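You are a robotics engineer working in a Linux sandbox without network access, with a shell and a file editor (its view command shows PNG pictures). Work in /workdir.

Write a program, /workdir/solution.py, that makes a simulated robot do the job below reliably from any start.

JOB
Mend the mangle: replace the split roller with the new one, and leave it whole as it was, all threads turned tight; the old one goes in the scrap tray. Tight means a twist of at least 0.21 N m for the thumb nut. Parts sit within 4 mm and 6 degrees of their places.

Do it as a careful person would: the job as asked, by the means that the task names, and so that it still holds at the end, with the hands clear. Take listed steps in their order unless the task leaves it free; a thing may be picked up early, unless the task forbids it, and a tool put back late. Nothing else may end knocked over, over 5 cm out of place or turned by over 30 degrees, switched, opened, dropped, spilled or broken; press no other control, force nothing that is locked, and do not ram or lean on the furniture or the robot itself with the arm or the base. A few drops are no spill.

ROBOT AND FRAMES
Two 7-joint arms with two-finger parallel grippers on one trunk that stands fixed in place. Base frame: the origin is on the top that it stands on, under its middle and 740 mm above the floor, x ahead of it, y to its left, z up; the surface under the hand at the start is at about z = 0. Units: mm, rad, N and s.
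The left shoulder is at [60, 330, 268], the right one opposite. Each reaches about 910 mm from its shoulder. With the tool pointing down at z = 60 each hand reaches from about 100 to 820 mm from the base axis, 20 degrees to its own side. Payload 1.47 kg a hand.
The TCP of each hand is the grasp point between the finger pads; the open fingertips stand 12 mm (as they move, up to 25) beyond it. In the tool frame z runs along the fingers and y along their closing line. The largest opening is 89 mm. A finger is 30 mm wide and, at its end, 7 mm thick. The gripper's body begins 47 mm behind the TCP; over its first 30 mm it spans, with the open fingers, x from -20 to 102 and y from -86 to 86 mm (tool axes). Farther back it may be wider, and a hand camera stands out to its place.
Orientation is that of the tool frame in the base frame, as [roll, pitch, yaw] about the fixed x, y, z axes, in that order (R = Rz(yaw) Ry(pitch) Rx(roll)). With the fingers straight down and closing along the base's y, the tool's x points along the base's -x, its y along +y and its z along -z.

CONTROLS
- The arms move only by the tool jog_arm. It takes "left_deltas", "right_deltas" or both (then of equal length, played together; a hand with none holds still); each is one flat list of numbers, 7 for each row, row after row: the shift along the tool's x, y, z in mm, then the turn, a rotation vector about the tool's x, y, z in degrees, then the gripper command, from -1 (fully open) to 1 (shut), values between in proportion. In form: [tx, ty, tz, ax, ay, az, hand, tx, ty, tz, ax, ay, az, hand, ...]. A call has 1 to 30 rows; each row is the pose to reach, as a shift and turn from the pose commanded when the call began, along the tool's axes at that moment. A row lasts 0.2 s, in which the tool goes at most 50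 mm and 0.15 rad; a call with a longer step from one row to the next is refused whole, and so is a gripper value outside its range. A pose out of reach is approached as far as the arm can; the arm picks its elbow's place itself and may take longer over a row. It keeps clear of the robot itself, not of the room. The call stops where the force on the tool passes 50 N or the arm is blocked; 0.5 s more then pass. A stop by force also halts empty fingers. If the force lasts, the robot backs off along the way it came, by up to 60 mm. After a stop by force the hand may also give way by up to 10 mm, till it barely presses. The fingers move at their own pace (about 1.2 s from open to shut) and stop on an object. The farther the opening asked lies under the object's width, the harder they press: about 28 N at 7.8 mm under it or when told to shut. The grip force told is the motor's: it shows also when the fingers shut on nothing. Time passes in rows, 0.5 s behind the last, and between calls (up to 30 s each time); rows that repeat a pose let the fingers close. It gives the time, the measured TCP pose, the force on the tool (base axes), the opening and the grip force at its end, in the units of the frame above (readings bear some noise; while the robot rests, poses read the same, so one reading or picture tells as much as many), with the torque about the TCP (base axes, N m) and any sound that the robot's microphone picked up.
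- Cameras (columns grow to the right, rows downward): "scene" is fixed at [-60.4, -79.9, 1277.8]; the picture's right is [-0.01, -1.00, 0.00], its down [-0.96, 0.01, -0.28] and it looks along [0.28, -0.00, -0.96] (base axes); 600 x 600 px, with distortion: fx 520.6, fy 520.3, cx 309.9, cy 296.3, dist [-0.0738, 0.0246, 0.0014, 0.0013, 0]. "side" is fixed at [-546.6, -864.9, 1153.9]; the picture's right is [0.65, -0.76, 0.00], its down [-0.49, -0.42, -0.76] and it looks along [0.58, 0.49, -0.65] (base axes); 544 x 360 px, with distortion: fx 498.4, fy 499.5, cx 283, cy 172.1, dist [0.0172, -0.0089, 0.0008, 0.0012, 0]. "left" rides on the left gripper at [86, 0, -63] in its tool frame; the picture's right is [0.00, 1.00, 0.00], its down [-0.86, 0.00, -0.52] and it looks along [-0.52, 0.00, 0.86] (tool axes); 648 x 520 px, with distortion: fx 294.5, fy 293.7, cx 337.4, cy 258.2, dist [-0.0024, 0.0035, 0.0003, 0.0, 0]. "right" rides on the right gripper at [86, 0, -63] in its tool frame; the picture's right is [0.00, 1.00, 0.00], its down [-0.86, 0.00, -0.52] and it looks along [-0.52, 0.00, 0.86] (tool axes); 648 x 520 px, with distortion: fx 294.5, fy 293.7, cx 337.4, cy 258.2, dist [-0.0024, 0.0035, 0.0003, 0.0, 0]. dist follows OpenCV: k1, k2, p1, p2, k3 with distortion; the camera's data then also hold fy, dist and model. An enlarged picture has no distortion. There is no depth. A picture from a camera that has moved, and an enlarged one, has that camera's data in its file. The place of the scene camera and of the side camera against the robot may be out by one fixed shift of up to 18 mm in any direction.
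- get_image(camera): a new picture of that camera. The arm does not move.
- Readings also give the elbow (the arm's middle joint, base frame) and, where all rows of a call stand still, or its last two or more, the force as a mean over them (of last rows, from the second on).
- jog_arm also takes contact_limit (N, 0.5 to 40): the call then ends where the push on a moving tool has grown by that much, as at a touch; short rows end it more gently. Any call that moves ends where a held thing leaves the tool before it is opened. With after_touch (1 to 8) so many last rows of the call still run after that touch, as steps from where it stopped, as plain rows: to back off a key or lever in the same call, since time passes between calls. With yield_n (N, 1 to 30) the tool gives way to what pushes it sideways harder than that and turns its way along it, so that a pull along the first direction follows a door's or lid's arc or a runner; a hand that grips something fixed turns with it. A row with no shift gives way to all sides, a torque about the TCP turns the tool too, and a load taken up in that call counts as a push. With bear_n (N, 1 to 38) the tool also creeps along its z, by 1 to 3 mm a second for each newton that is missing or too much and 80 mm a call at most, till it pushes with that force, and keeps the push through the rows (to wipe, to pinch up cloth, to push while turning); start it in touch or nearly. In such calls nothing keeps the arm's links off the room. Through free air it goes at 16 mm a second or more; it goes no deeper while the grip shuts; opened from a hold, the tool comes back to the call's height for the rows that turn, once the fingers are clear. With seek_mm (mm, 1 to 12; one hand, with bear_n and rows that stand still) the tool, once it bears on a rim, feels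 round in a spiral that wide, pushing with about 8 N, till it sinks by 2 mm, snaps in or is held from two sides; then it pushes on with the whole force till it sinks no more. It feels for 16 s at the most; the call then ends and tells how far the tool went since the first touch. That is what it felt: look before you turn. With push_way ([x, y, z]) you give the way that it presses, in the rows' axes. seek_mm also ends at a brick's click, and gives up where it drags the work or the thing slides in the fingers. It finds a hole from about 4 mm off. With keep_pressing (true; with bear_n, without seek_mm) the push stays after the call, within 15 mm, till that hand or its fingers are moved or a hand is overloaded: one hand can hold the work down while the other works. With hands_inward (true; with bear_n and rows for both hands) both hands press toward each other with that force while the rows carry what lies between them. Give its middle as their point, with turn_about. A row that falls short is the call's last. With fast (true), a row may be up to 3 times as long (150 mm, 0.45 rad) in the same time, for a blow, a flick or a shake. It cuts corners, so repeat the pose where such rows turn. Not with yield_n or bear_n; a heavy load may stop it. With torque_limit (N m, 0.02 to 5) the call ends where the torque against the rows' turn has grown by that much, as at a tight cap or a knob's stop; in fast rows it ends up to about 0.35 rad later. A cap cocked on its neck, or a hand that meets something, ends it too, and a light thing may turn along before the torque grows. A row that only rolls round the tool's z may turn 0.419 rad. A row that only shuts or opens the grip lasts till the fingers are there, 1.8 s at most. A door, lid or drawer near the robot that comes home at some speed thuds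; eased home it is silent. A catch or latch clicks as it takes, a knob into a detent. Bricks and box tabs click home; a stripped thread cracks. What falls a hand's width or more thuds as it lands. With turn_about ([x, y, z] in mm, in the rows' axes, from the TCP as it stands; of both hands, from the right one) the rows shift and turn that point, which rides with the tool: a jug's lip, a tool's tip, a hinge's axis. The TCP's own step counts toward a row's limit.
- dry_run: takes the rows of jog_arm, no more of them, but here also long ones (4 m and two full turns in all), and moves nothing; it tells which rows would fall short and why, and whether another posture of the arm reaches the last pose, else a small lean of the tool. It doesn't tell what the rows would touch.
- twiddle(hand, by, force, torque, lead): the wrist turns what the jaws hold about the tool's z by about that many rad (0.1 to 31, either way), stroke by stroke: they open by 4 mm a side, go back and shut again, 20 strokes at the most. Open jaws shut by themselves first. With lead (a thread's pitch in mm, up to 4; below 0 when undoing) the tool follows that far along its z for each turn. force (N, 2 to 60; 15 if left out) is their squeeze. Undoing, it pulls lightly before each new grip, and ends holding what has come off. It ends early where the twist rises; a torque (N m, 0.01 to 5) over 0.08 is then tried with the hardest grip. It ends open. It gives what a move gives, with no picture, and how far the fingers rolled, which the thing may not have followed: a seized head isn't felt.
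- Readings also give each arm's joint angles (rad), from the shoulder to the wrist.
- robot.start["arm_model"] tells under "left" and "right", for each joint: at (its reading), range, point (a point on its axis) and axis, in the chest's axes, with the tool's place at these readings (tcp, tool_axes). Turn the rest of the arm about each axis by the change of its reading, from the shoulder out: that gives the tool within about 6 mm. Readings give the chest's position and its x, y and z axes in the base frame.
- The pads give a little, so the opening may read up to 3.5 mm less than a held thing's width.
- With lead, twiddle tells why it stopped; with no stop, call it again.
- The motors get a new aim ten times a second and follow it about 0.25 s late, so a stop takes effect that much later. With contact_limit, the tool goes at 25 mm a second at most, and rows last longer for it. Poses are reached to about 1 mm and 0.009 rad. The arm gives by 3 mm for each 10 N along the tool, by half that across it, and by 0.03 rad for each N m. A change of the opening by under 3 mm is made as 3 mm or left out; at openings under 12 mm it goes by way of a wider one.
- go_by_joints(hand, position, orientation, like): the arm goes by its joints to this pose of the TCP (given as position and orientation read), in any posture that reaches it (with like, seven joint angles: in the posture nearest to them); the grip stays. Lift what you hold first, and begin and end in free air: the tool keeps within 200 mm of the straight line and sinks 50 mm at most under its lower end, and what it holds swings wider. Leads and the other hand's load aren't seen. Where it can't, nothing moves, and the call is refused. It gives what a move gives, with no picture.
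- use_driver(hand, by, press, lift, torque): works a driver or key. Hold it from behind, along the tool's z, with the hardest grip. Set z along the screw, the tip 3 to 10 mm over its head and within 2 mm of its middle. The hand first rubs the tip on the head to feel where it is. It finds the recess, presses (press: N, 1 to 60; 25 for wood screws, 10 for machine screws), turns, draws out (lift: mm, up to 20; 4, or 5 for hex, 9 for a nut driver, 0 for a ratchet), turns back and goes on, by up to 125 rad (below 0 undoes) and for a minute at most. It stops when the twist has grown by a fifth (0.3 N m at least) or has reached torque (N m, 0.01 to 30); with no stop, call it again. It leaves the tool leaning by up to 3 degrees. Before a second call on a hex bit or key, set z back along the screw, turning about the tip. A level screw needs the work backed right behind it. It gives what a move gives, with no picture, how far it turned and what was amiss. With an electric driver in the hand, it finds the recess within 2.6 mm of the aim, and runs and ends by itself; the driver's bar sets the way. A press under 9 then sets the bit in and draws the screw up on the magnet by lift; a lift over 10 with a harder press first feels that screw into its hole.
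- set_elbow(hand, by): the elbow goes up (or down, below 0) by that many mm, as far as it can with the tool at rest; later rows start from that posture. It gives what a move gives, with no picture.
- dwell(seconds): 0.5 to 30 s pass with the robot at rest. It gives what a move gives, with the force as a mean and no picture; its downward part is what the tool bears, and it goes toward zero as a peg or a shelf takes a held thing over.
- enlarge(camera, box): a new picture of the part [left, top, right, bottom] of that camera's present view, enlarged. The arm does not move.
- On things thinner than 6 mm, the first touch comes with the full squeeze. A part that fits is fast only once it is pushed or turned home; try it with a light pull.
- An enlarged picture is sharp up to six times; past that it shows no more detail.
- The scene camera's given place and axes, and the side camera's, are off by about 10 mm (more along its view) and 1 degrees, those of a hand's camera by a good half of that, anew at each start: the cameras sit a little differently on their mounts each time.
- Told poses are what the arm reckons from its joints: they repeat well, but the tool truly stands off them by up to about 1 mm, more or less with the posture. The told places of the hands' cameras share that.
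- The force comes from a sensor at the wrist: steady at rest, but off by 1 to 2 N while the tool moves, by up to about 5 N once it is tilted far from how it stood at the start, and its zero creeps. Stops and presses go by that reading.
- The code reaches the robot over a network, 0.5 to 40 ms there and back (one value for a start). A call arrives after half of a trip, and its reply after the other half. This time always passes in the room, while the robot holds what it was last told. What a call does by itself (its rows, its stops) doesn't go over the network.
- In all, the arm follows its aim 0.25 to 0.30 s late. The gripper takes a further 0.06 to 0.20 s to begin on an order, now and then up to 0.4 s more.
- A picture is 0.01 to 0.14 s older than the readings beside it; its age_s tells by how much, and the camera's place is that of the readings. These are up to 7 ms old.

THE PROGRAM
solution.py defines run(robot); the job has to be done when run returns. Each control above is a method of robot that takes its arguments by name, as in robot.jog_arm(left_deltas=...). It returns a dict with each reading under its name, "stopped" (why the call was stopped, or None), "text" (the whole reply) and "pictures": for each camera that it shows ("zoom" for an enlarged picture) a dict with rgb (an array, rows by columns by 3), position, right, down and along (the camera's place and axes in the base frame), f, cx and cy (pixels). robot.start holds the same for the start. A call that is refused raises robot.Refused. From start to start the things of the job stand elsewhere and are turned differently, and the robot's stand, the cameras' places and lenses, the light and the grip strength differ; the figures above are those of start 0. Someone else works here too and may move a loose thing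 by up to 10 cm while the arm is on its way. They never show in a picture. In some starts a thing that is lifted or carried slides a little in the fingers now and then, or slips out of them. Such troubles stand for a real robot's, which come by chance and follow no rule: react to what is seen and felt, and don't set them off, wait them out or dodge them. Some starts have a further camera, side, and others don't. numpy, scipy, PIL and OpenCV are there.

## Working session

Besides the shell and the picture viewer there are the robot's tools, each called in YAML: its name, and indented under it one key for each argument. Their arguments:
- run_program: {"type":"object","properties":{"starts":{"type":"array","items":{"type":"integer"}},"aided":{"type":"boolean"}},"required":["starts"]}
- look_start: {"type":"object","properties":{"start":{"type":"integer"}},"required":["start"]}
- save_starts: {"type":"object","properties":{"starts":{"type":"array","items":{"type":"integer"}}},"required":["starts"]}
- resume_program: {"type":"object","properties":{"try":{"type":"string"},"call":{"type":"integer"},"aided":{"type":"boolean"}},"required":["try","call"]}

Start 0 reads:
t: 0.0
left_position: [374.1, 116.4, 457.1]
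left_orientation: [-3.14, 0.002, 3.14]
left_force: [0.0, 0.0, 0.0]
left_ft_torque: [0.0, 0.0, 0.0]
left_width: 88.8
left_finger_force: 0.1
left_joint angles: [1.101, -0.269, -0.394, 1.628, -0.103, 1.759, -2.443]
left_elbow: [64.0, 367.0, 563.2]
right_position: [359.9, -153.7, 451.4]
right_orientation: [3.141, 0.0, 3.142]
right_force: [0.0, 0.0, 0.0]
right_ft_torque: [0.0, 0.0, 0.0]
right_width: 88.8
right_finger_force: 0.0
right_joint angles: [1.148, -0.401, -0.433, 1.738, -0.168, 1.768, -2.429]
right_elbow: [50.9, -403.0, 556.1]
chest position: [0.0, 0.1, 268.0]
chest axes: [[1.0, -0.0004, 0.0], [0.0004, 1.0, 0.0], [0.0, 0.0, 1.0]]
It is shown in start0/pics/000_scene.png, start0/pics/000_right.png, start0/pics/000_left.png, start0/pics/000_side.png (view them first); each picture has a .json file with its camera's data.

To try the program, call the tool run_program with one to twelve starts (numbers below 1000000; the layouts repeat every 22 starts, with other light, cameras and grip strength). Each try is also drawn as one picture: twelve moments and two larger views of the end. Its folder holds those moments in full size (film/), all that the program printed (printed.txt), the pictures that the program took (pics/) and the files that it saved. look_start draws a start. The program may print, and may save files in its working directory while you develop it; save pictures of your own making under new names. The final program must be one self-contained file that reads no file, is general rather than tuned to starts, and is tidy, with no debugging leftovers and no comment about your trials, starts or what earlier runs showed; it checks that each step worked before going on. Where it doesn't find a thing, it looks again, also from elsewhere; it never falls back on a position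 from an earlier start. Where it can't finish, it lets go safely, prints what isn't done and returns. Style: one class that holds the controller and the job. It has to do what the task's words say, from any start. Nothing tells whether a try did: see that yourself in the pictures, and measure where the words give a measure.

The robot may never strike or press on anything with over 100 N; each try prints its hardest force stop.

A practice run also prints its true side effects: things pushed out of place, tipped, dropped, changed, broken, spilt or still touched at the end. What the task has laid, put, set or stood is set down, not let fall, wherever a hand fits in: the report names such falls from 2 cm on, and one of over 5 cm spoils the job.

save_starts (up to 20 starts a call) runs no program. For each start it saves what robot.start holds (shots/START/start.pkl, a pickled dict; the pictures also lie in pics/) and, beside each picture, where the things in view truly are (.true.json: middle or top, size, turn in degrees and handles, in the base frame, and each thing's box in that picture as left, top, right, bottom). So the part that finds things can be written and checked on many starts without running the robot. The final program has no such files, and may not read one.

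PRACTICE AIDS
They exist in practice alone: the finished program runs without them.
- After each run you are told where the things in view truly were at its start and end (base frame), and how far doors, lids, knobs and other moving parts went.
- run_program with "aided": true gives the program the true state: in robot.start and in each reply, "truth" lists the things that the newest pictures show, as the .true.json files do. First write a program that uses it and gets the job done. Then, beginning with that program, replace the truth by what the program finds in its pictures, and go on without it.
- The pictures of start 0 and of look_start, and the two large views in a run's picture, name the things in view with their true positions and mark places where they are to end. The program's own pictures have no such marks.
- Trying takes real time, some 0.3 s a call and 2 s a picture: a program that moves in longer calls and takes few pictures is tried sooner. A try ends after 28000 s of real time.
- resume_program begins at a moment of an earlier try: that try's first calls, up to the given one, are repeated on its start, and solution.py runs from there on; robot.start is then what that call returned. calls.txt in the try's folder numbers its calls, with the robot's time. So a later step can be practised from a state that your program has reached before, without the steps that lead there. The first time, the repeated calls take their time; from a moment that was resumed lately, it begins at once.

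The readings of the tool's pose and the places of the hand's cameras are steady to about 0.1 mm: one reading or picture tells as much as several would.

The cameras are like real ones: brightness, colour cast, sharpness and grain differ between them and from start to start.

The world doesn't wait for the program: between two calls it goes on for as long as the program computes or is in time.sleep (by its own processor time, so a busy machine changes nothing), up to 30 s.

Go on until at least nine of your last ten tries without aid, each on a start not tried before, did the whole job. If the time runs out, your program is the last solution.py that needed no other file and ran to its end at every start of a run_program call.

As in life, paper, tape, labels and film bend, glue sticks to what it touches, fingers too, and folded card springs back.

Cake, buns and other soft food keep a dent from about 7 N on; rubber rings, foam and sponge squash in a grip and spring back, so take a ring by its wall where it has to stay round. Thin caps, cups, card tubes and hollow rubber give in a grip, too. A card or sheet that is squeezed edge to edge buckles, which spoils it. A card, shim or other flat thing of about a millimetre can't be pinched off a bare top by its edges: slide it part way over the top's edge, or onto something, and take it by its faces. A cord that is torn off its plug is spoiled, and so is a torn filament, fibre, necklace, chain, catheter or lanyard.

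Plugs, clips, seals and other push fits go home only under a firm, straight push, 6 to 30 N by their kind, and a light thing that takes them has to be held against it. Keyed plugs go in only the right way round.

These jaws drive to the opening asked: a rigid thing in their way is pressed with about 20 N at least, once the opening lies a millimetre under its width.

```bash
cd /workdir; ls -laR . | head -50; for f in start0/pics/*.json; do echo $f; cat $f; echo; done; nproc; free -g; python3 -c "import numpy, scipy, cv2, PIL; print(numpy.__version__, scipy.__version__, cv2.__version__)"
```

```text
.:
total 16
drwxr-xr-x  4 agent agent 4096 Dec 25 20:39 .
drwxr-xr-x 22 root  root  4096 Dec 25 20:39 ..
drwxr-xr-x  2 agent agent 4096 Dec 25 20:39 pics
drwxr-xr-x  3 agent agent 4096 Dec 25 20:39 start0

./pics:
total 8
drwxr-xr-x 2 agent agent 4096 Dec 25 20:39 .
drwxr-xr-x 4 agent agent 4096 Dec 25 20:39 ..

./start0:
total 12
drwxr-xr-x 3 agent agent 4096 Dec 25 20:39 .
drwxr-xr-x 4 agent agent 4096 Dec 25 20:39 ..
drwxr-xr-x 2 agent agent 4096 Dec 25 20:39 pics

./start0/pics:
total 1564
drwxr-xr-x 2 agent agent   4096 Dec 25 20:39 .
drwxr-xr-x 3 agent agent   4096 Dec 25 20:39 ..
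-rw-r--r-- 1 agent agent    266 Jan  1  1970 000_left.json
-rw-r--r-- 1 agent agent 429399 Jan  1  1970 000_left.png
-rw-r--r-- 1 agent agent    265 Jan  1  1970 000_right.json
-rw-r--r-- 1 agent agent 381358 Jan  1  1970 000_right.png
-rw-r--r-- 1 agent agent    274 Jan  1  1970 000_scene.json
-rw-r--r-- 1 agent agent 413713 Jan  1  1970 000_scene.png
-rw-r--r-- 1 agent agent    275 Jan  1  1970 000_side.json
-rw-r--r-- 1 agent agent 342456 Jan  1  1970 000_side.png
start0/pics/000_left.json
{"position": [287.7, 117.7, 520.1], "right": [0.002, 1.0, -0.0009], "down": [0.8555, -0.0013, 0.518], "along": [0.518, -0.0018, -0.8555], "f": 294.5, "cx": 337.4, "cy": 258.2, "fy": 293.7, "dist": [-0.0024, 0.0035, 0.0003, 0.0, 0], "model": "radial", "age_s": 0.043}
start0/pics/000_right.json
{"position": [272.8, -153.0, 515.0], "right": [0.0003, 1.0, 0.0001], "down": [0.856, -0.0003, 0.517], "along": [0.517, -0.0001, -0.856], "f": 294.5, "cx": 337.4, "cy": 258.2, "fy": 293.7, "dist": [-0.0024, 0.0035, 0.0003, 0.0, 0], "model": "radial", "age_s": 0.035}
start0/pics/000_scene.json
{"position": [-60.4, -79.9, 1277.8], "right": [-0.0137, -0.9999, 0.0], "down": [-0.9592, 0.0131, -0.2824], "along": [0.2823, -0.0039, -0.9593], "f": 520.6, "cx": 309.9, "cy": 296.3, "fy": 520.3, "dist": [-0.0738, 0.0246, 0.0014, 0.0013, 0], "model": "radial", "age_s": 0.02}
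start0/pics/000_side.json
{"position": [-546.6, -864.9, 1153.9], "right": [0.6475, -0.7621, 0.0], "down": [-0.4935, -0.4193, -0.762], "along": [0.5807, 0.4934, -0.6475], "f": 498.4, "cx": 283.0, "cy": 172.1, "fy": 499.5, "dist": [0.0172, -0.0089, 0.0008, 0.0012, 0], "model": "radial", "age_s": 0.036}
2
               total        used        free      shared  buff/cache   available
Mem:               3           0           3           0           0           3
Swap:              0           0           0
2.3.5 1.16.1 4.12.0
```

View /workdir/start0/pics/000_scene.png

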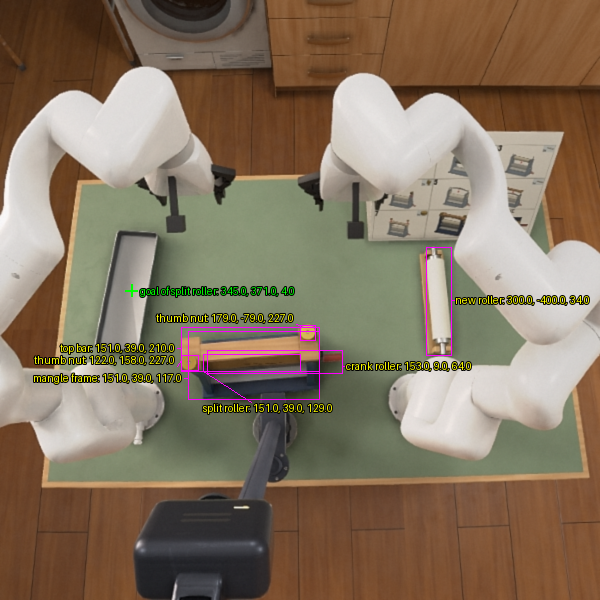

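View /workdir/start0/pics/000_right.png

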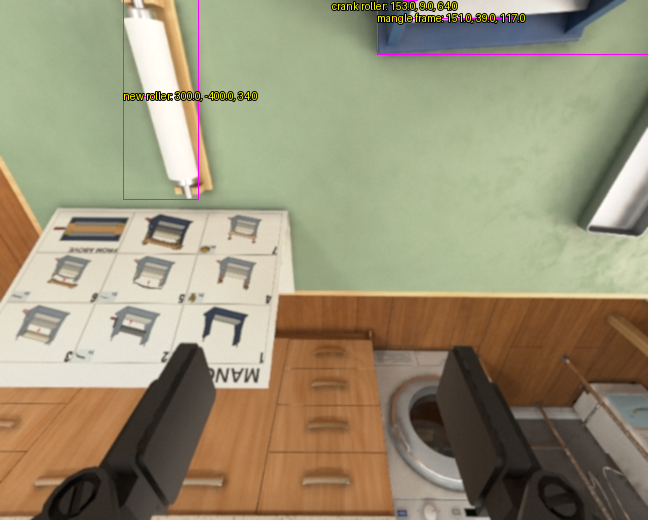

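View /workdir/start0/pics/000_left.png

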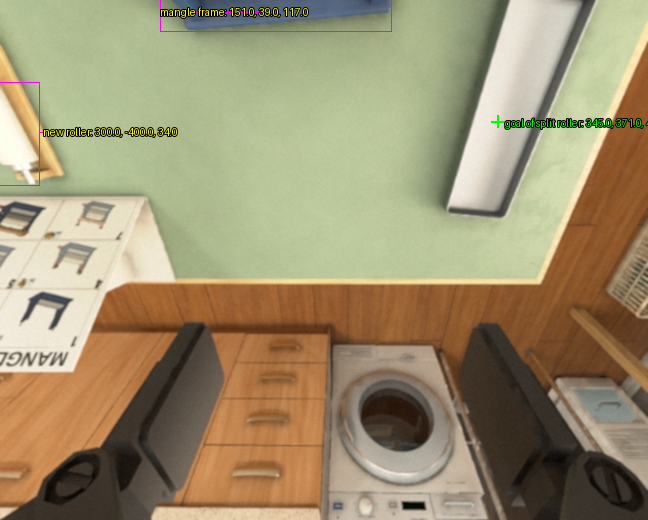

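View /workdir/start0/pics/000_side.png

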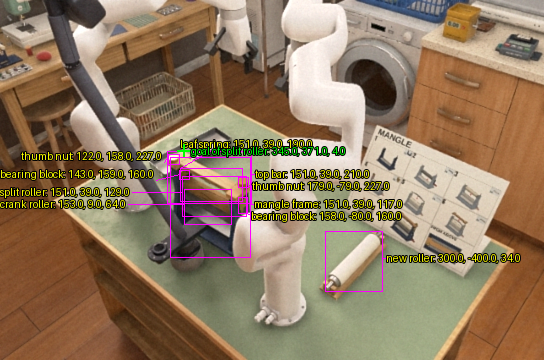

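save_starts:
  starts: [0,1,2,3,4,5,6,7,8,9,10,11,12,13,14,15,16,17,18,19]

```text
shots/0: start.pkl, pics/000_scene.true.json, pics/000_right.true.json, pics/000_left.true.json, pics/000_side.true.json
shots/1: start.pkl, pics/000_scene.true.json, pics/000_right.true.json, pics/000_left.true.json, pics/000_side.true.json
shots/2: start.pkl, pics/000_scene.true.json, pics/000_right.true.json, pics/000_left.true.json, pics/000_side.true.json
shots/3: start.pkl, pics/000_scene.true.json, pics/000_right.true.json, pics/000_left.true.json, pics/000_side.true.json
shots/4: start.pkl, pics/000_scene.true.json, pics/000_right.true.json, pics/000_left.true.json, pics/000_side.true.json
shots/5: start.pkl, pics/000_scene.true.json, pics/000_right.true.json, pics/000_left.true.json, pics/000_side.true.json
shots/6: start.pkl, pics/000_scene.true.json, pics/000_right.true.json, pics/000_left.true.json, pics/000_side.true.json
shots/7: start.pkl, pics/000_scene.true.json, pics/000_right.true.json, pics/000_left.true.json, pics/000_side.true.json
shots/8: start.pkl, pics/000_scene.true.json, pics/000_right.true.json, pics/000_left.true.json, pics/000_side.true.json
shots/9: start.pkl, pics/000_scene.true.json, pics/000_right.true.json, pics/000_left.true.json, pics/000_side.true.json
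shots/10: start.pkl, pics/000_scene.true.json, pics/000_right.true.json, pics/000_left.true.json, pics/000_side.true.json
shots/11: start.pkl, pics/000_scene.true.json, pics/000_right.true.json, pics/000_left.true.json, pics/000_side.true.json
shots/12: start.pkl, pics/000_scene.true.json, pics/000_right.true.json, pics/000_left.true.json, pics/000_side.true.json
shots/13: start.pkl, pics/000_scene.true.json, pics/000_right.true.json, pics/000_left.true.json, pics/000_side.true.json
shots/14: start.pkl, pics/000_scene.true.json, pics/000_right.true.json, pics/000_left.true.json, pics/000_side.true.json
shots/15: start.pkl, pics/000_scene.true.json, pics/000_right.true.json, pics/000_left.true.json, pics/000_side.true.json
shots/16: start.pkl, pics/000_scene.true.json, pics/000_right.true.json, pics/000_left.true.json, pics/000_side.true.json
shots/17: start.pkl, pics/000_scene.true.json, pics/000_right.true.json, pics/000_left.true.json, pics/000_side.true.json
shots/18: start.pkl, pics/000_scene.true.json, pics/000_right.true.json, pics/000_left.true.json, pics/000_side.true.json
shots/19: start.pkl, pics/000_scene.true.json, pics/000_right.true.json, pics/000_left.true.json, pics/000_side.true.json
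```

```bash
cd /workdir; ls shots/0 shots/0/pics; cat shots/0/pics/000_scene.true.json; echo; cat shots/0/pics/000_side.true.json; python3 -c "
import pickle
s=pickle.load(open('shots/0/start.pkl','rb'))
for k,v in s.items():
    if k=='pictures':
        for c,p in v.items(): print(c,{a:(b.shape if hasattr(b,'shape') else b) for a,b in p.items()})
    else: print(k,repr(v))
"
```

```text
shots/0:
pics
start.pkl

shots/0/pics:
000_left.json
000_left.png
000_left.true.json
000_right.json
000_right.png
000_right.true.json
000_scene.json
000_scene.png
000_scene.true.json
000_side.json
000_side.png
000_side.true.json
{"time_s": 0.0, "things": [{"name": "mangle frame", "centre": [151.0, 39.0, 117.0], "size": [280.0, 140.0, 234.0], "yaw": -86.0, "tilt": 0, "foot_top_z": [0.0, 234.0], "box": [188, 331, 319, 399]}, {"name": "crank roller", "centre": [153.0, 9.0, 64.0], "size": [334.0, 44.0, 85.0], "yaw": -86.0, "tilt": 0, "foot_top_z": [22.0, 107.0], "box": [207, 350, 342, 373]}, {"name": "new roller", "centre": [300.0, -400.0, 34.0], "size": [272.0, 44.0, 44.0], "yaw": 0.0, "tilt": 0, "foot_top_z": [12.0, 56.0], "box": [426, 247, 451, 355]}, {"name": "bearing block", "centre": [143.0, 159.0, 160.0], "size": [29.0, 30.0, 52.0], "yaw": 94.0, "tilt": 0, "foot_top_z": [134.0, 186.0]}, {"name": "bearing block", "centre": [158.0, -80.0, 160.0], "size": [29.0, 30.0, 52.0], "yaw": -86.0, "tilt": 0, "foot_top_z": [134.0, 186.0]}, {"name": "leaf spring", "centre": [151.0, 39.0, 190.0], "size": [256.0, 15.0, 22.0], "yaw": -86.0, "tilt": 0, "foot_top_z": [178.0, 201.0]}, {"name": "top bar", "centre": [151.0, 39.0, 210.0], "size": [278.0, 66.0, 16.0], "yaw": -86.0, "tilt": 0, "foot_top_z": [202.0, 218.0], "box": [181, 327, 319, 371]}, {"name": "thumb nut", "centre": [122.0, 158.0, 227.0],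 "size": [30.0, 30.0, 17.0], "yaw": -86.0, "tilt": 0, "foot_top_z": [218.0, 235.0], "box": [181, 355, 198, 370]}, {"name": "thumb nut", "centre": [179.0, -79.0, 227.0], "size": [30.0, 30.0, 17.0], "yaw": -86.0, "tilt": 0, "foot_top_z": [218.0, 235.0], "box": [300, 325, 315, 340]}, {"name": "split roller", "centre": [151.0, 39.0, 129.0], "size": [272.0, 44.0, 44.0], "yaw": -86.0, "tilt": 0, "foot_top_z": [107.0, 150.0], "box": [203, 354, 300, 371]}, {"name": "scrap", "top": [345.0, 371.0, 4.0], "size": [104.0, 304.0], "yaw": -96.0}]}
{"time_s": 0.0, "things": [{"name": "mangle frame", "centre": [151.0, 39.0, 117.0], "size": [280.0, 140.0, 234.0], "yaw": -86.0, "tilt": 0, "foot_top_z": [0.0, 234.0], "box": [170, 157, 250, 257]}, {"name": "crank roller", "centre": [153.0, 9.0, 64.0], "size": [334.0, 44.0, 85.0], "yaw": -86.0, "tilt": 0, "foot_top_z": [22.0, 107.0], "box": [184, 189, 231, 224]}, {"name": "new roller", "centre": [300.0, -400.0, 34.0], "size": [272.0, 44.0, 44.0], "yaw": 0.0, "tilt": 0, "foot_top_z": [12.0, 56.0], "box": [325, 231, 382, 291]}, {"name": "bearing block", "centre": [143.0, 159.0, 160.0], "size": [29.0, 30.0, 52.0], "yaw": 94.0, "tilt": 0, "foot_top_z": [134.0, 186.0], "box": [179, 170, 189, 179]}, {"name": "bearing block", "centre": [158.0, -80.0, 160.0], "size": [29.0, 30.0, 52.0], "yaw": -86.0, "tilt": 0, "foot_top_z": [134.0, 186.0], "box": [238, 197, 247, 213]}, {"name": "leaf spring", "centre": [151.0, 39.0, 190.0], "size": [256.0, 15.0, 22.0], "yaw": -86.0, "tilt": 0, "foot_top_z": [178.0, 201.0], "box": [180, 168, 242, 201]}, {"name": "top bar", "centre": [151.0, 39.0, 210.0], "size": [278.0, 66.0, 16.0], "yaw": -86.0, "tilt": 0, "foot_top_z": [202.0, 218.0], "box": [167, 151, 251, 203]}, {"name": "thumb nut", "centre": [122.0, 158.0, 227.0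], "size": [30.0, 30.0, 17.0], "yaw": -86.0, "tilt": 0, "foot_top_z": [218.0, 235.0], "box": [168, 154, 179, 164]}, {"name": "thumb nut", "centre": [179.0, -79.0, 227.0], "size": [30.0, 30.0, 17.0], "yaw": -86.0, "tilt": 0, "foot_top_z": [218.0, 235.0], "box": [238, 177, 248, 187]}, {"name": "split roller", "centre": [151.0, 39.0, 129.0], "size": [272.0, 44.0, 44.0], "yaw": -86.0, "tilt": 0, "foot_top_z": [107.0, 150.0], "box": [182, 176, 246, 216]}, {"name": "scrap", "top": [345.0, 371.0, 4.0], "size": [104.0, 304.0], "yaw": -96.0}]}stopped None
text 't: 0.0\nleft_position: [374.1, 116.4, 457.1]\nleft_orientation: [-3.14, 0.002, 3.14]\nleft_force: [0.0, 0.0, 0.0]\nleft_ft_torque: [0.0, 0.0, 0.0]\nleft_width: 88.8\nleft_finger_force: 0.1\nleft_joint angles: [1.101, -0.269, -0.394, 1.628, -0.103, 1.759, -2.443]\nleft_elbow: [64.0, 367.0, 563.2]\nright_position: [359.9, -153.7, 451.4]\nright_orientation: [3.141, 0.0, 3.142]\nright_force: [0.0, 0.0, 0.0]\nright_ft_torque: [0.0, 0.0, 0.0]\nright_width: 88.8\nright_finger_force: 0.0\nright_joint angles: [1.148, -0.401, -0.433, 1.738, -0.168, 1.768, -2.429]\nright_elbow: [50.9, -403.0, 556.1]\nchest position: [0.0, 0.1, 268.0]\nchest axes: [[1.0, -0.0004, 0.0], [0.0004, 1.0, 0.0], [0.0, 0.0, 1.0]]'
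t 0.0
left_position [374.1, 116.4, 457.1]
left_orientation [-3.14, 0.002, 3.14]
left_force [0.0, 0.0, 0.0]
left_ft_torque [0.0, 0.0, 0.0]
left_width 88.8
left_finger_force 0.1
left_joint angles [1.101, -0.269, -0.394, 1.628, -0.103, 1.759, -2.443]
left_elbow [64.0, 367.0, 563.2]
right_position [359.9, -153.7, 451.4]
right_orientation [3.141, 0.0, 3.142]
right_force [0.0, 0.0, 0.0]
right_ft_torque [0.0, 0.0, 0.0]
right_width 88.8
right_finger_force 0.0
right_joint angles [1.148, -0.401, -0.433, 1.738, -0.168, 1.768, -2.429]
right_elbow [50.9, -403.0, 556.1]
chest position [0.0, 0.1, 268.0]
chest axes [[1.0, -0.0004, 0.0], [0.0004, 1.0, 0.0], [0.0, 0.0, 1.0]]
scene {'position': (3,), 'right': (3,), 'down': (3,), 'along': (3,), 'f': 520.6, 'cx': 309.9, 'cy': 296.3, 'fy': 520.3, 'dist': (5,), 'model': 'radial', 'age_s': 0.02, 'rgb': (600, 600, 3)}
right {'position': (3,), 'right': (3,), 'down': (3,), 'along': (3,), 'f': 294.5, 'cx': 337.4, 'cy': 258.2, 'fy': 293.7, 'dist': (5,), 'model': 'radial', 'age_s': 0.035, 'rgb': (520, 648, 3)}
left {'position': (3,), 'right': (3,), 'down': (3,), 'along': (3,), 'f': 294.5, 'cx': 337.4, 'cy': 258.2, 'fy': 293.7, 'dist': (5,), 'model': 'radial', 'age_s': 0.043, 'rgb': (520, 648, 3)}
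side {'position': (3,), 'right': (3,), 'down': (3,), 'along': (3,), 'f': 498.4, 'cx': 283.0, 'cy': 172.1, 'fy': 499.5, 'dist': (5,), 'model': 'radial', 'age_s': 0.036, 'rgb': (360, 544, 3)}
arm_model {'left': {'at': [1.10078, -0.26843, -0.39479, 1.62857, -0.10367, 1.75894, -2.44346], 'range': [[-3.05433, 3.05433], [-2.02458, 2.05949], [-3.05433, 3.05433], [-0.05236, 3.15905], [-3.05433, 3.05433], [-1.65806, 3.10669], [-3.05433, 3.05433]], 'point': [[60.0, 330.0, 0.0], [60.0, 330.0, 0.0], [24.8, 399.3, 282.5], [64.0, 366.8, 295.4], [315.5, 165.9, 435.8], [315.5, 165.9, 435.8], [373.8, 116.8, 338.9]], 'axis': [[0.0, 0.0, -1.0], [0.8916, 0.4529, 0.0], [0.1201, -0.2365, -0.9642], [0.655, 0.7487, -0.1021], [-0.7517, 0.6319, -0.1888], [0.6435, 0.7654, -0.0005], [-0.0011, 0.0016, 1.0]], 'slides': [False, False, False, False, False, False, False], 'tcp': [373.9, 116.6, 189.1], 'tool_axes': [[-1.0, 0.001, -0.0011], [0.001, 1.0, -0.0016], [0.0011, -0.0016, -1.0]]}, 'right': {'at': [1.1493, -0.4009, -0.43337, 1.73852, -0.16808, 1.76802, -2.42897], 'range': [[-3.05433, 3.05433], [-2.02458, 2.05949], [-3.05433, 3.05433], [-0.05236, 3.15905], [-3.05433, 3.05433], [-1.65806, 3.10669], [-3.05433, 3.05433]], 'point': [[60.0, -330.0, 0.0], [60.0, -330.0, 0.0], [13.2, -434.3, 269.8], [51.3, -403.3, 288.4], [302.4, -203.1, 430.3], [302.4, -203.1, 430.3], [359.9, -153.4, 333.3]], 'axis': [[0.0, 0.0, 1.0], [-0.9125, 0.4091, 0.0], [-0.1597, -0.3561, 0.9207], [-0.6699, 0.7241, 0.1639], [0.7415, 0.6418, 0.1955], [-0.6544, 0.7562, -0.0003], [-0.0001, -0.0005, -1.0]], 'slides': [False, False, False, False, False, False, False], 'tcp': [359.9, -153.5, 183.5], 'tool_axes': [[-1.0, -0.0007, 0.0001], [-0.0007, 1.0, -0.0005], [-0.0001, -0.0005, -1.0]]}}
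```

save_starts:
  starts: [20,21,22,23]

```text
shots/20: start.pkl, pics/000_scene.true.json, pics/000_right.true.json, pics/000_left.true.json, pics/000_side.true.json
shots/21: start.pkl, pics/000_scene.true.json, pics/000_right.true.json, pics/000_left.true.json, pics/000_side.true.json
shots/22: start.pkl, pics/000_scene.true.json, pics/000_right.true.json, pics/000_left.true.json, pics/000_side.true.json
shots/23: start.pkl, pics/000_scene.true.json, pics/000_right.true.json, pics/000_left.true.json, pics/000_side.true.json
```

```bash
cd /workdir; cat > summ.py <<'E'
import pickle, json, glob, numpy as np, cv2
for i in range(24):
    s=pickle.load(open(f'shots/{i}/start.pkl','rb'))
    T={}
    for f in glob.glob(f'shots/{i}/pics/*.true.json'):
        for t in json.load(open(f))['things']:
            T[(t['name'],tuple(t.get('centre',t.get('top'))))]=t
    print(i, [k for k in s if isinstance(s[k],dict) and 'rgb' in s[k]], s['left_position'], s['right_position'], s['chest position'], s['scene']['position'], s['scene']['rgb'].shape, s['left']['rgb'].shape, s['left']['f'])
    for k,t in sorted(T.items()):
        print('    ',t['name'],k[1],t['size'],t['yaw'])
E
python3 summ.py | head -170
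```

```text
Traceback (most recent call last):
  File "/workdir/summ.py", line 8, in <module>
    print(i, [k for k in s if isinstance(s[k],dict) and 'rgb' in s[k]], s['left_position'], s['right_position'], s['chest position'], s['scene']['position'], s['scene']['rgb'].shape, s['left']['rgb'].shape, s['left']['f'])
                                                                                                                                      ~^^^^^^^^^
KeyError: 'scene'
```

```bash
cd /workdir; python3 -c "
import pickle, numpy as np, cv2
for n,(a,b) in enumerate([(0,12),(12,24)]):
    ims=[cv2.resize(pickle.load(open(f'shots/{i}/start.pkl','rb'))['scene']['rgb'],(480,480)) for i in range(a,b)]
    im=np.vstack([np.hstack(ims[r*4:r*4+4]) for r in range(3)])
    cv2.imwrite(f'pics/sheet{n}.png',im[:,:,::-1])
"
```

```text
Traceback (most recent call last):
  File "<string>", line 4, in <module>
    ims=[cv2.resize(pickle.load(open(f'shots/{i}/start.pkl','rb'))['scene']['rgb'],(480,480)) for i in range(a,b)]
                    ~~~~~~~~~~~~~~~~~~~~~~~~~~~~~~~~~~~~~~~~~~~~~~^^^^^^^^^
KeyError: 'scene'
```

```bash
cd /workdir; cat > summ.py <<'E'
import pickle, json, glob, numpy as np, cv2
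for i in range(24):
    s=pickle.load(open(f'shots/{i}/start.pkl','rb'))
    P=s['pictures']
    T={}
    for f in glob.glob(f'shots/{i}/pics/*.true.json'):
        for t in json.load(open(f))['things']:
            T[(t['name'],tuple(t.get('centre',t.get('top'))))]=t
    print(i, list(P), s['left_position'], s['right_position'], s['chest position'], P['scene']['position'], P['scene']['rgb'].shape, P['left']['rgb'].shape, P['left']['f'])
    for k,t in sorted(T.items()):
        if t['name'] in('bearing block','leaf spring','top bar','split roller'): continue
        print('    ',t['name'],k[1],t['size'],t['yaw'])
E
python3 summ.py | head -170
python3 -c "
import pickle, numpy as np, cv2
for n,(a,b) in enumerate([(0,12),(12,24)]):
    ims=[cv2.resize(pickle.load(open(f'shots/{i}/start.pkl','rb'))['pictures']['scene']['rgb'],(480,480)) for i in range(a,b)]
    im=np.vstack([np.hstack(ims[r*4:r*4+4]) for r in range(3)])
    cv2.imwrite(f'pics/sheet{n}.png',im[:,:,::-1])
"
```

```text
0 ['scene', 'right', 'left', 'side'] [374.1, 116.4, 457.1] [359.9, -153.7, 451.4] [0.0, 0.1, 268.0] [ -60.4  -79.9 1277.8] (600, 600, 3) (520, 648, 3) 294.5
     crank roller (153.0, 9.0, 64.0) [334.0, 44.0, 85.0] -86.0
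     mangle frame (151.0, 39.0, 117.0) [280.0, 140.0, 234.0] -86.0
     new roller (300.0, -400.0, 34.0) [272.0, 44.0, 44.0] 0.0
     scrap (345.0, 371.0, 4.0) [104.0, 304.0] -96.0
     thumb nut (122.0, 158.0, 227.0) [30.0, 30.0, 17.0] -86.0
     thumb nut (179.0, -79.0, 227.0) [30.0, 30.0, 17.0] -86.0
1 ['scene', 'right', 'left', 'side'] [374.9, 414.3, 488.3] [391.1, 16.5, 395.1] [0.0, 0.0, 268.1] [ -26.9 -473.9 1085.4] (600, 600, 3) (520, 648, 3) 294.5
     crank roller (241.0, 215.0, 64.0) [334.0, 44.0, 85.0] -83.0
     mangle frame (237.0, 245.0, 117.0) [280.0, 140.0, 234.0] -83.0
     new roller (273.0, -229.0, 30.0) [272.0, 44.0, 44.0] -72.0
     scrap (370.0, 516.0, 4.0) [104.0, 304.0] -97.0
     thumb nut (201.0, 362.0, 227.0) [30.0, 30.0, 17.0] -83.0
     thumb nut (273.0, 129.0, 227.0) [30.0, 30.0, 17.0] -83.0
2 ['scene', 'right', 'left', 'side'] [409.0, 499.6, 421.3] [320.2, 10.5, 459.4] [0.1, -0.1, 268.0] [-156.3 -307.4 1515.9] (600, 600, 3) (520, 648, 3) 294.5
     crank roller (221.0, 215.0, 64.0) [334.0, 44.0, 85.0] -100.0
     mangle frame (227.0, 246.0, 117.0) [280.0, 140.0, 234.0] -100.0
     new roller (350.0, -250.0, 34.0) [272.0, 44.0, 44.0] 0.0
     scrap (365.0, 474.0, 4.0) [104.0, 304.0] -91.0
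     scrap tray (365.0, 474.0, 15.0) [110.0, 310.0, 30.0] -91.0
     thumb nut (226.0, 124.0, 227.0) [30.0, 30.0, 17.0] -100.0
     thumb nut (227.0, 368.0, 227.0) [30.0, 30.0, 17.0] -100.0
3 ['scene', 'right', 'left', 'side'] [378.9, 97.1, 496.7] [336.5, -201.3, 516.0] [-0.1, 0.0, 268.0] [-197.9 -117.9 1211.8] (600, 600, 3) (520, 648, 3) 294.5
     crank roller (185.0, -26.0, 64.0) [334.0, 44.0, 85.0] -98.0
     mangle frame (190.0, 4.0, 117.0) [280.0, 140.0, 234.0] -98.0
     new roller (300.0, -300.0, 34.0) [272.0, 44.0, 44.0] 0.0
     scrap (308.0, 412.0, 4.0) [104.0, 304.0] -71.0
     thumb nut (186.0, 126.0, 227.0) [30.0, 30.0, 17.0] -98.0
     thumb nut (193.0, -117.0, 227.0) [30.0, 30.0, 17.0] -98.0
4 ['scene', 'right', 'left', 'side'] [375.8, 270.7, 446.4] [371.6, -125.0, 481.8] [-0.1, -0.1, 268.1] [-243.2   48.7 1570.9] (600, 600, 3) (520, 648, 3) 294.5
     crank roller (174.0, 24.0, 64.0) [334.0, 44.0, 85.0] -92.0
     mangle frame (175.0, 55.0, 117.0) [280.0, 140.0, 234.0] -92.0
     new roller (300.0, -300.0, 34.0) [272.0, 44.0, 44.0] 0.0
     scrap (294.0, 433.0, 4.0) [104.0, 304.0] -70.0
     thumb nut (158.0, 176.0, 227.0) [30.0, 30.0, 17.0] -92.0
     thumb nut (192.0, -65.0, 227.0) [30.0, 30.0, 17.0] -92.0
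5 ['scene', 'right', 'left', 'side'] [380.8, 89.1, 433.7] [322.4, -221.6, 514.5] [0.1, -0.1, 267.7] [-325.9  432.6  987.5] (600, 600, 3) (520, 648, 3) 294.5
     crank roller (173.0, -20.0, 64.0) [334.0, 44.0, 85.0] -79.0
     mangle frame (168.0, 10.0, 117.0) [280.0, 140.0, 234.0] -79.0
     new roller (216.0, -437.0, 29.0) [272.0, 44.0, 44.0] 83.0
     scrap (317.0, 306.0, 4.0) [104.0, 304.0] -106.0
     thumb nut (125.0, 124.0, 227.0) [30.0, 30.0, 17.0] -79.0
     thumb nut (211.0, -104.0, 227.0) [30.0, 30.0, 17.0] -79.0
6 ['scene', 'right', 'left', 'side'] [361.5, 150.5, 522.3] [329.8, -210.5, 472.3] [-0.2, 0.2, 267.9] [1153.2 -298.6 1066.5] (600, 600, 3) (520, 648, 3) 294.5
     crank roller (425.0, -66.0, 64.0) [334.0, 44.0, 85.0] 20.0
     mangle frame (396.0, -76.0, 117.0) [280.0, 140.0, 234.0] 20.0
     new roller (850.0, -21.0, 30.0) [272.0, 44.0, 44.0] 160.0
     scrap (143.0, 51.0, 4.0) [104.0, 304.0] 5.0
     thumb nut (290.0, -136.0, 227.0) [30.0, 30.0, 17.0] 20.0
     thumb nut (501.0, -16.0, 227.0) [30.0, 30.0, 17.0] 20.0
7 ['scene', 'right', 'left', 'side'] [318.0, -33.7, 394.8] [340.8, -468.8, 423.8] [-0.1, -0.1, 268.0] [-689.6 1124.5 1168.9] (600, 600, 3) (520, 648, 3) 294.5
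     crank roller (177.0, -128.0, 64.0) [334.0, 44.0, 85.0] -74.0
     mangle frame (169.0, -98.0, 117.0) [280.0, 140.0, 234.0] -74.0
     mangle leaflet (564.0, -550.0, 133.0) [420.0, 193.0, 265.0] -90.0
     new roller (226.0, -475.0, 30.0) [272.0, 44.0, 44.0] -69.0
     roller rest (300.0, -500.0, 19.0) [60.0, 260.0, 37.0] -90.0
     scrap (340.0, 275.0, 4.0) [104.0, 304.0] -73.0
     thumb nut (117.0, 12.0, 227.0) [30.0, 30.0, 17.0] -74.0
     thumb nut (222.0, -208.0, 227.0) [30.0, 30.0, 17.0] -74.0
8 ['scene', 'right', 'left', 'side'] [377.6, 102.2, 417.3] [327.4, -215.1, 480.0] [-0.0, -0.1, 267.9] [ -34.7 -256.2 1226.3] (600, 600, 3) (520, 648, 3) 294.5
     crank roller (180.0, -60.0, 64.0) [334.0, 44.0, 85.0] -82.0
     mangle frame (176.0, -29.0, 117.0) [280.0, 140.0, 234.0] -82.0
     new roller (350.0, -350.0, 34.0) [272.0, 44.0, 44.0] 0.0
     scrap (367.0, 339.0, 4.0) [104.0, 304.0] -95.0
     thumb nut (139.0, 87.0, 227.0) [30.0, 30.0, 17.0] -82.0
     thumb nut (212.0, -145.0, 227.0) [30.0, 30.0, 17.0] -82.0
9 ['scene', 'right', 'left', 'side'] [383.4, 79.3, 469.9] [433.5, -330.0, 470.0] [0.0, 0.1, 268.2] [-138.3 -193.1 1215.3] (600, 600, 3) (520, 648, 3) 294.5
     crank roller (182.0, -65.0, 64.0) [334.0, 44.0, 85.0] -81.0
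     mangle frame (177.0, -35.0, 117.0) [280.0, 140.0, 234.0] -81.0
     mangle leaflet (565.0, -450.0, 133.0) [420.0, 193.0, 265.0] -90.0
     new roller (300.0, -400.0, 34.0) [272.0, 44.0, 44.0] 0.0
     scrap (294.0, 338.0, 4.0) [104.0, 304.0] -85.0
     thumb nut (136.0, 80.0, 227.0) [30.0, 30.0, 17.0] -81.0
     thumb nut (217.0, -150.0, 227.0) [30.0, 30.0, 17.0] -81.0
10 ['scene', 'right', 'left', 'side'] [377.6, 106.3, 500.5] [335.7, -202.1, 438.3] [0.0, 0.1, 268.1] [ 912.7 -464.9 1534.4] (600, 600, 3) (520, 648, 3) 294.5
     crank roller (473.0, -125.0, 64.0) [334.0, 44.0, 85.0] -8.0
     mangle frame (442.0, -121.0, 117.0) [280.0, 140.0, 234.0] -8.0
     new roller (814.0, -61.0, 34.0) [272.0, 44.0, 44.0] 83.0
     scrap (165.0, 62.0, 4.0) [104.0, 304.0] -11.0
     thumb nut (320.0, -125.0, 227.0) [30.0, 30.0, 17.0] -8.0
     thumb nut (564.0, -117.0, 227.0) [30.0, 30.0, 17.0] -8.0
11 ['scene', 'right', 'left', 'side'] [304.9, 246.2, 523.4] [391.2, -19.4, 455.3] [-0.1, -0.0, 268.0] [ -43.2   88.7 1284. ] (600, 600, 3) (520, 648, 3) 294.5
     crank roller (217.0, 62.0, 64.0) [334.0, 44.0, 85.0] -115.0
     mangle frame (230.0, 90.0, 117.0) [280.0, 140.0, 234.0] -115.0
     new roller (350.0, -250.0, 34.0) [272.0, 44.0, 44.0] 0.0
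     scrap (363.0, 516.0, 4.0) [104.0, 304.0] -82.0
     thumb nut (198.0, -28.0, 227.0) [30.0, 30.0, 17.0] -115.0
     thumb nut (262.0, 207.0, 227.0) [30.0, 30.0, 17.0] -115.0
12 ['scene', 'right', 'left', 'side'] [359.3, 158.0, 507.7] [357.6, -160.5, 422.6] [-0.0, -0.1, 267.9] [ 712.2 -312.  1216.1] (600, 600, 3) (520, 648, 3) 294.5
     crank roller (460.0, -58.0, 64.0) [334.0, 44.0, 85.0] 6.0
     mangle frame (429.0, -61.0, 117.0) [280.0, 140.0, 234.0] 6.0
     new roller (850.0, 50.0, 34.0) [272.0, 44.0, 44.0] 90.0
     scrap (180.0, 50.0, 4.0) [104.0, 304.0] 5.0
     thumb nut (312.0, -94.0, 227.0) [30.0, 30.0, 17.0] 6.0
     thumb nut (546.0, -28.0, 227.0) [30.0, 30.0, 17.0] 6.0
13 ['scene', 'right', 'left', 'side'] [409.2, 216.3, 441.9] [369.8, -129.3, 507.8] [-0.1, 0.1, 268.0] [-321.6  622.2  899.9] (600, 600, 3) (520, 648, 3) 294.5
     crank roller (195.0, -9.0, 64.0) [334.0, 44.0, 85.0] -115.0
     mangle frame (208.0, 19.0, 117.0) [280.0, 140.0, 234.0] -115.0
     new roller (350.0, -250.0, 34.0) [272.0, 44.0, 44.0] 0.0
     scrap (338.0, 480.0, 4.0) [104.0, 304.0] -87.0
     thumb nut (176.0, -99.0, 227.0) [30.0, 30.0, 17.0] -115.0
     thumb nut (241.0, 136.0, 227.0) [30.0, 30.0, 17.0] -115.0
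14 ['scene', 'right', 'left', 'side'] [384.9, 71.9, 479.4] [326.7, -329.8, 479.4] [-0.0, -0.1, 268.0] [-111.  -116.  1242.1] (600, 600, 3) (520, 648, 3) 294.5
     crank roller (189.0, -57.0, 64.0) [334.0, 44.0, 85.0] -80.0
     mangle frame (184.0, -27.0, 117.0) [280.0, 140.0, 234.0] -80.0
     new roller (300.0, -400.0, 34.0) [272.0, 44.0, 44.0] 0.0
     scrap (300.0, 367.0, 4.0) [104.0, 304.0] -96.0
     thumb nut (142.0, 88.0, 227.0) [30.0, 30.0, 17.0] -80.0
     thumb nut (225.0, -141.0, 227.0) [30.0, 30.0, 17.0] -80.0
15 ['scene', 'right', 'left', 'side'] [320.4, 0.1, 444.9] [267.9, -284.6, 509.4] [0.2, 0.1, 268.1] [-368.6 -813.5 1326.4] (600, 600, 3) (520, 648, 3) 294.5
     crank roller (200.0, -125.0, 64.0) [334.0, 44.0, 85.0] -70.0
     mangle frame (190.0, -96.0, 117.0) [280.0, 140.0, 234.0] -70.0
     new roller (300.0, -400.0, 34.0) [272.0, 44.0, 44.0] 0.0
     scrap (318.0, 364.0, 4.0) [104.0, 304.0] -71.0
     thumb nut (130.0, 10.0, 227.0) [30.0, 30.0, 17.0] -70.0
     thumb nut (250.0, -202.0, 227.0) [30.0, 30.0, 17.0] -70.0
16 ['scene', 'right', 'left', 'side'] [385.4, 69.3, 482.1] [320.6, -224.3, 435.0] [-0.1, 0.0, 268.0] [ 631.6 -402.9 1216.5] (600, 600, 3) (520, 648, 3) 294.5
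     crank roller (512.0, -106.0, 64.0) [334.0, 44.0, 85.0] 15.0
     mangle frame (482.0, -114.0, 117.0) [280.0, 140.0, 234.0] 15.0
     new roller (850.0, 50.0, 34.0) [272.0, 44.0, 44.0] 90.0
     scrap (143.0, 45.0, 4.0) [104.0, 304.0] -5.0
     thumb nut (371.0, -164.0, 227.0) [30.0, 30.0, 17.0] 15.0
     thumb nut (593.0, -64.0, 227.0) [30.0, 30.0, 17.0] 15.0
17 ['scene', 'right', 'left', 'side'] [366.6, 283.2, 432.1] [317.5, -43.8, 479.1] [-0.0, -0.1, 267.7] [ -25.5 -244.4 1231.6] (600, 600, 3) (520, 648, 3) 294.5
     crank roller (173.0, 76.0, 64.0) [334.0, 44.0, 85.0] -103.0
     mangle frame (180.0, 107.0, 117.0) [280.0, 140.0, 234.0] -103.0
     new roller (300.0, -300.0, 34.0) [272.0, 44.0, 44.0] 0.0
     scrap (317.0, 445.0, 4.0) [104.0, 304.0] -97.0
     thumb nut (173.0, -15.0, 227.0) [30.0, 30.0, 17.0] -103.0
     thumb nut (186.0, 228.0, 227.0) [30.0, 30.0, 17.0] -103.0
18 ['scene', 'right', 'left', 'side'] [317.9, -40.8, 395.1] [334.4, -399.3, 447.9] [0.1, 0.0, 268.0] [-87.5 -16.3 755.7] (600, 600, 3) (520, 648, 3) 294.5
     crank roller (192.0, -129.0, 64.0) [334.0, 44.0, 85.0] -81.0
     mangle frame (187.0, -98.0, 117.0) [280.0, 140.0, 234.0] -81.0
     new roller (235.0, -461.0, 29.0) [272.0, 44.0, 44.0] -94.0
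     scrap (312.0, 268.0, 4.0) [104.0, 304.0] -112.0
     thumb nut (147.0, 17.0, 227.0) [30.0, 30.0, 17.0] -81.0
     thumb nut (226.0, -214.0, 227.0) [30.0, 30.0, 17.0] -81.0
19 ['scene', 'right', 'left', 'side'] [319.4, -25.0, 395.3] [376.9, -520.7, 419.6] [-0.1, -0.2, 268.0] [-397.   574.7 1219.6] (600, 600, 3) (520, 648, 3) 294.5
     crank roller (202.0, -135.0, 64.0) [334.0, 44.0, 85.0] -71.0
     mangle frame (192.0, -105.0, 117.0) [280.0, 140.0, 234.0] -71.0
     mangle leaflet (567.0, -556.0, 133.0) [420.0, 193.0, 265.0] -90.0
     new roller (300.0, -500.0, 34.0) [272.0, 44.0, 44.0] 0.0
     roller rest (300.0, -500.0, 19.0) [60.0, 260.0, 37.0] -90.0
     scrap (310.0, 217.0, 4.0) [104.0, 304.0] -101.0
     thumb nut (134.0, 2.0, 227.0) [30.0, 30.0, 17.0] -71.0
     thumb nut (250.0, -213.0, 227.0) [30.0, 30.0, 17.0] -71.0
20 ['scene', 'right', 'left', 'side'] [377.7, 103.6, 470.1] [344.3, -186.6, 478.7] [-0.0, -0.1, 268.0] [-253.5  -38.4 1530.7] (600, 600, 3) (520, 648, 3) 294.5
     crank roller (181.0, -18.0, 64.0) [334.0, 44.0, 85.0] -98.0
     mangle frame (185.0, 13.0, 117.0) [280.0, 140.0, 234.0] -98.0
     new roller (300.0, -400.0, 34.0) [272.0, 44.0, 44.0] 0.0
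     scrap (312.0, 276.0, 4.0) [104.0, 304.0] -100.0
     thumb nut (180.0, 135.0, 227.0) [30.0, 30.0, 17.0] -98.0
     thumb nut (190.0, -109.0, 227.0) [30.0, 30.0, 17.0] -98.0
21 ['scene', 'right', 'left', 'side'] [353.3, 168.0, 465.3] [376.1, -110.1, 477.0] [0.1, -0.0, 268.1] [-259.3   78.3 1558.5] (600, 600, 3) (520, 648, 3) 294.5
     crank roller (178.0, -13.0, 64.0) [334.0, 44.0, 85.0] -84.0
     mangle frame (175.0, 18.0, 117.0) [280.0, 140.0, 234.0] -84.0
     new roller (300.0, -300.0, 34.0) [272.0, 44.0, 44.0] 0.0
     scrap (294.0, 456.0, 4.0) [104.0, 304.0] -97.0
     thumb nut (142.0, 135.0, 227.0) [30.0, 30.0, 17.0] -84.0
     thumb nut (208.0, -99.0, 227.0) [30.0, 30.0, 17.0] -84.0
22 ['scene', 'right', 'left', 'side'] [362.7, 147.5, 509.8] [351.5, -173.9, 514.7] [0.1, 0.0, 268.0] [ 112.4 -392.8 1276.1] (600, 600, 3) (520, 648, 3) 294.5
     crank roller (153.0, 9.0, 64.0) [334.0, 44.0, 85.0] -86.0
     mangle frame (151.0, 40.0, 117.0) [280.0, 140.0, 234.0] -86.0
     new roller (300.0, -400.0, 34.0) [272.0, 44.0, 44.0] 0.0
     scrap (345.0, 371.0, 4.0) [104.0, 304.0] -96.0
     thumb nut (122.0, 158.0, 227.0) [30.0, 30.0, 17.0] -86.0
     thumb nut (179.0, -79.0, 227.0) [30.0, 30.0, 17.0] -86.0
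23 ['scene', 'right', 'left', 'side'] [259.8, 292.9, 488.4] [318.0, 41.3, 395.6] [0.1, 0.0, 268.1] [579.  758.4 968.3] (600, 600, 3) (520, 648, 3) 294.5
     crank roller (241.0, 215.0, 64.0) [334.0, 44.0, 85.0] -83.0
     mangle frame (237.0, 245.0, 117.0) [280.0, 140.0, 234.0] -83.0
```

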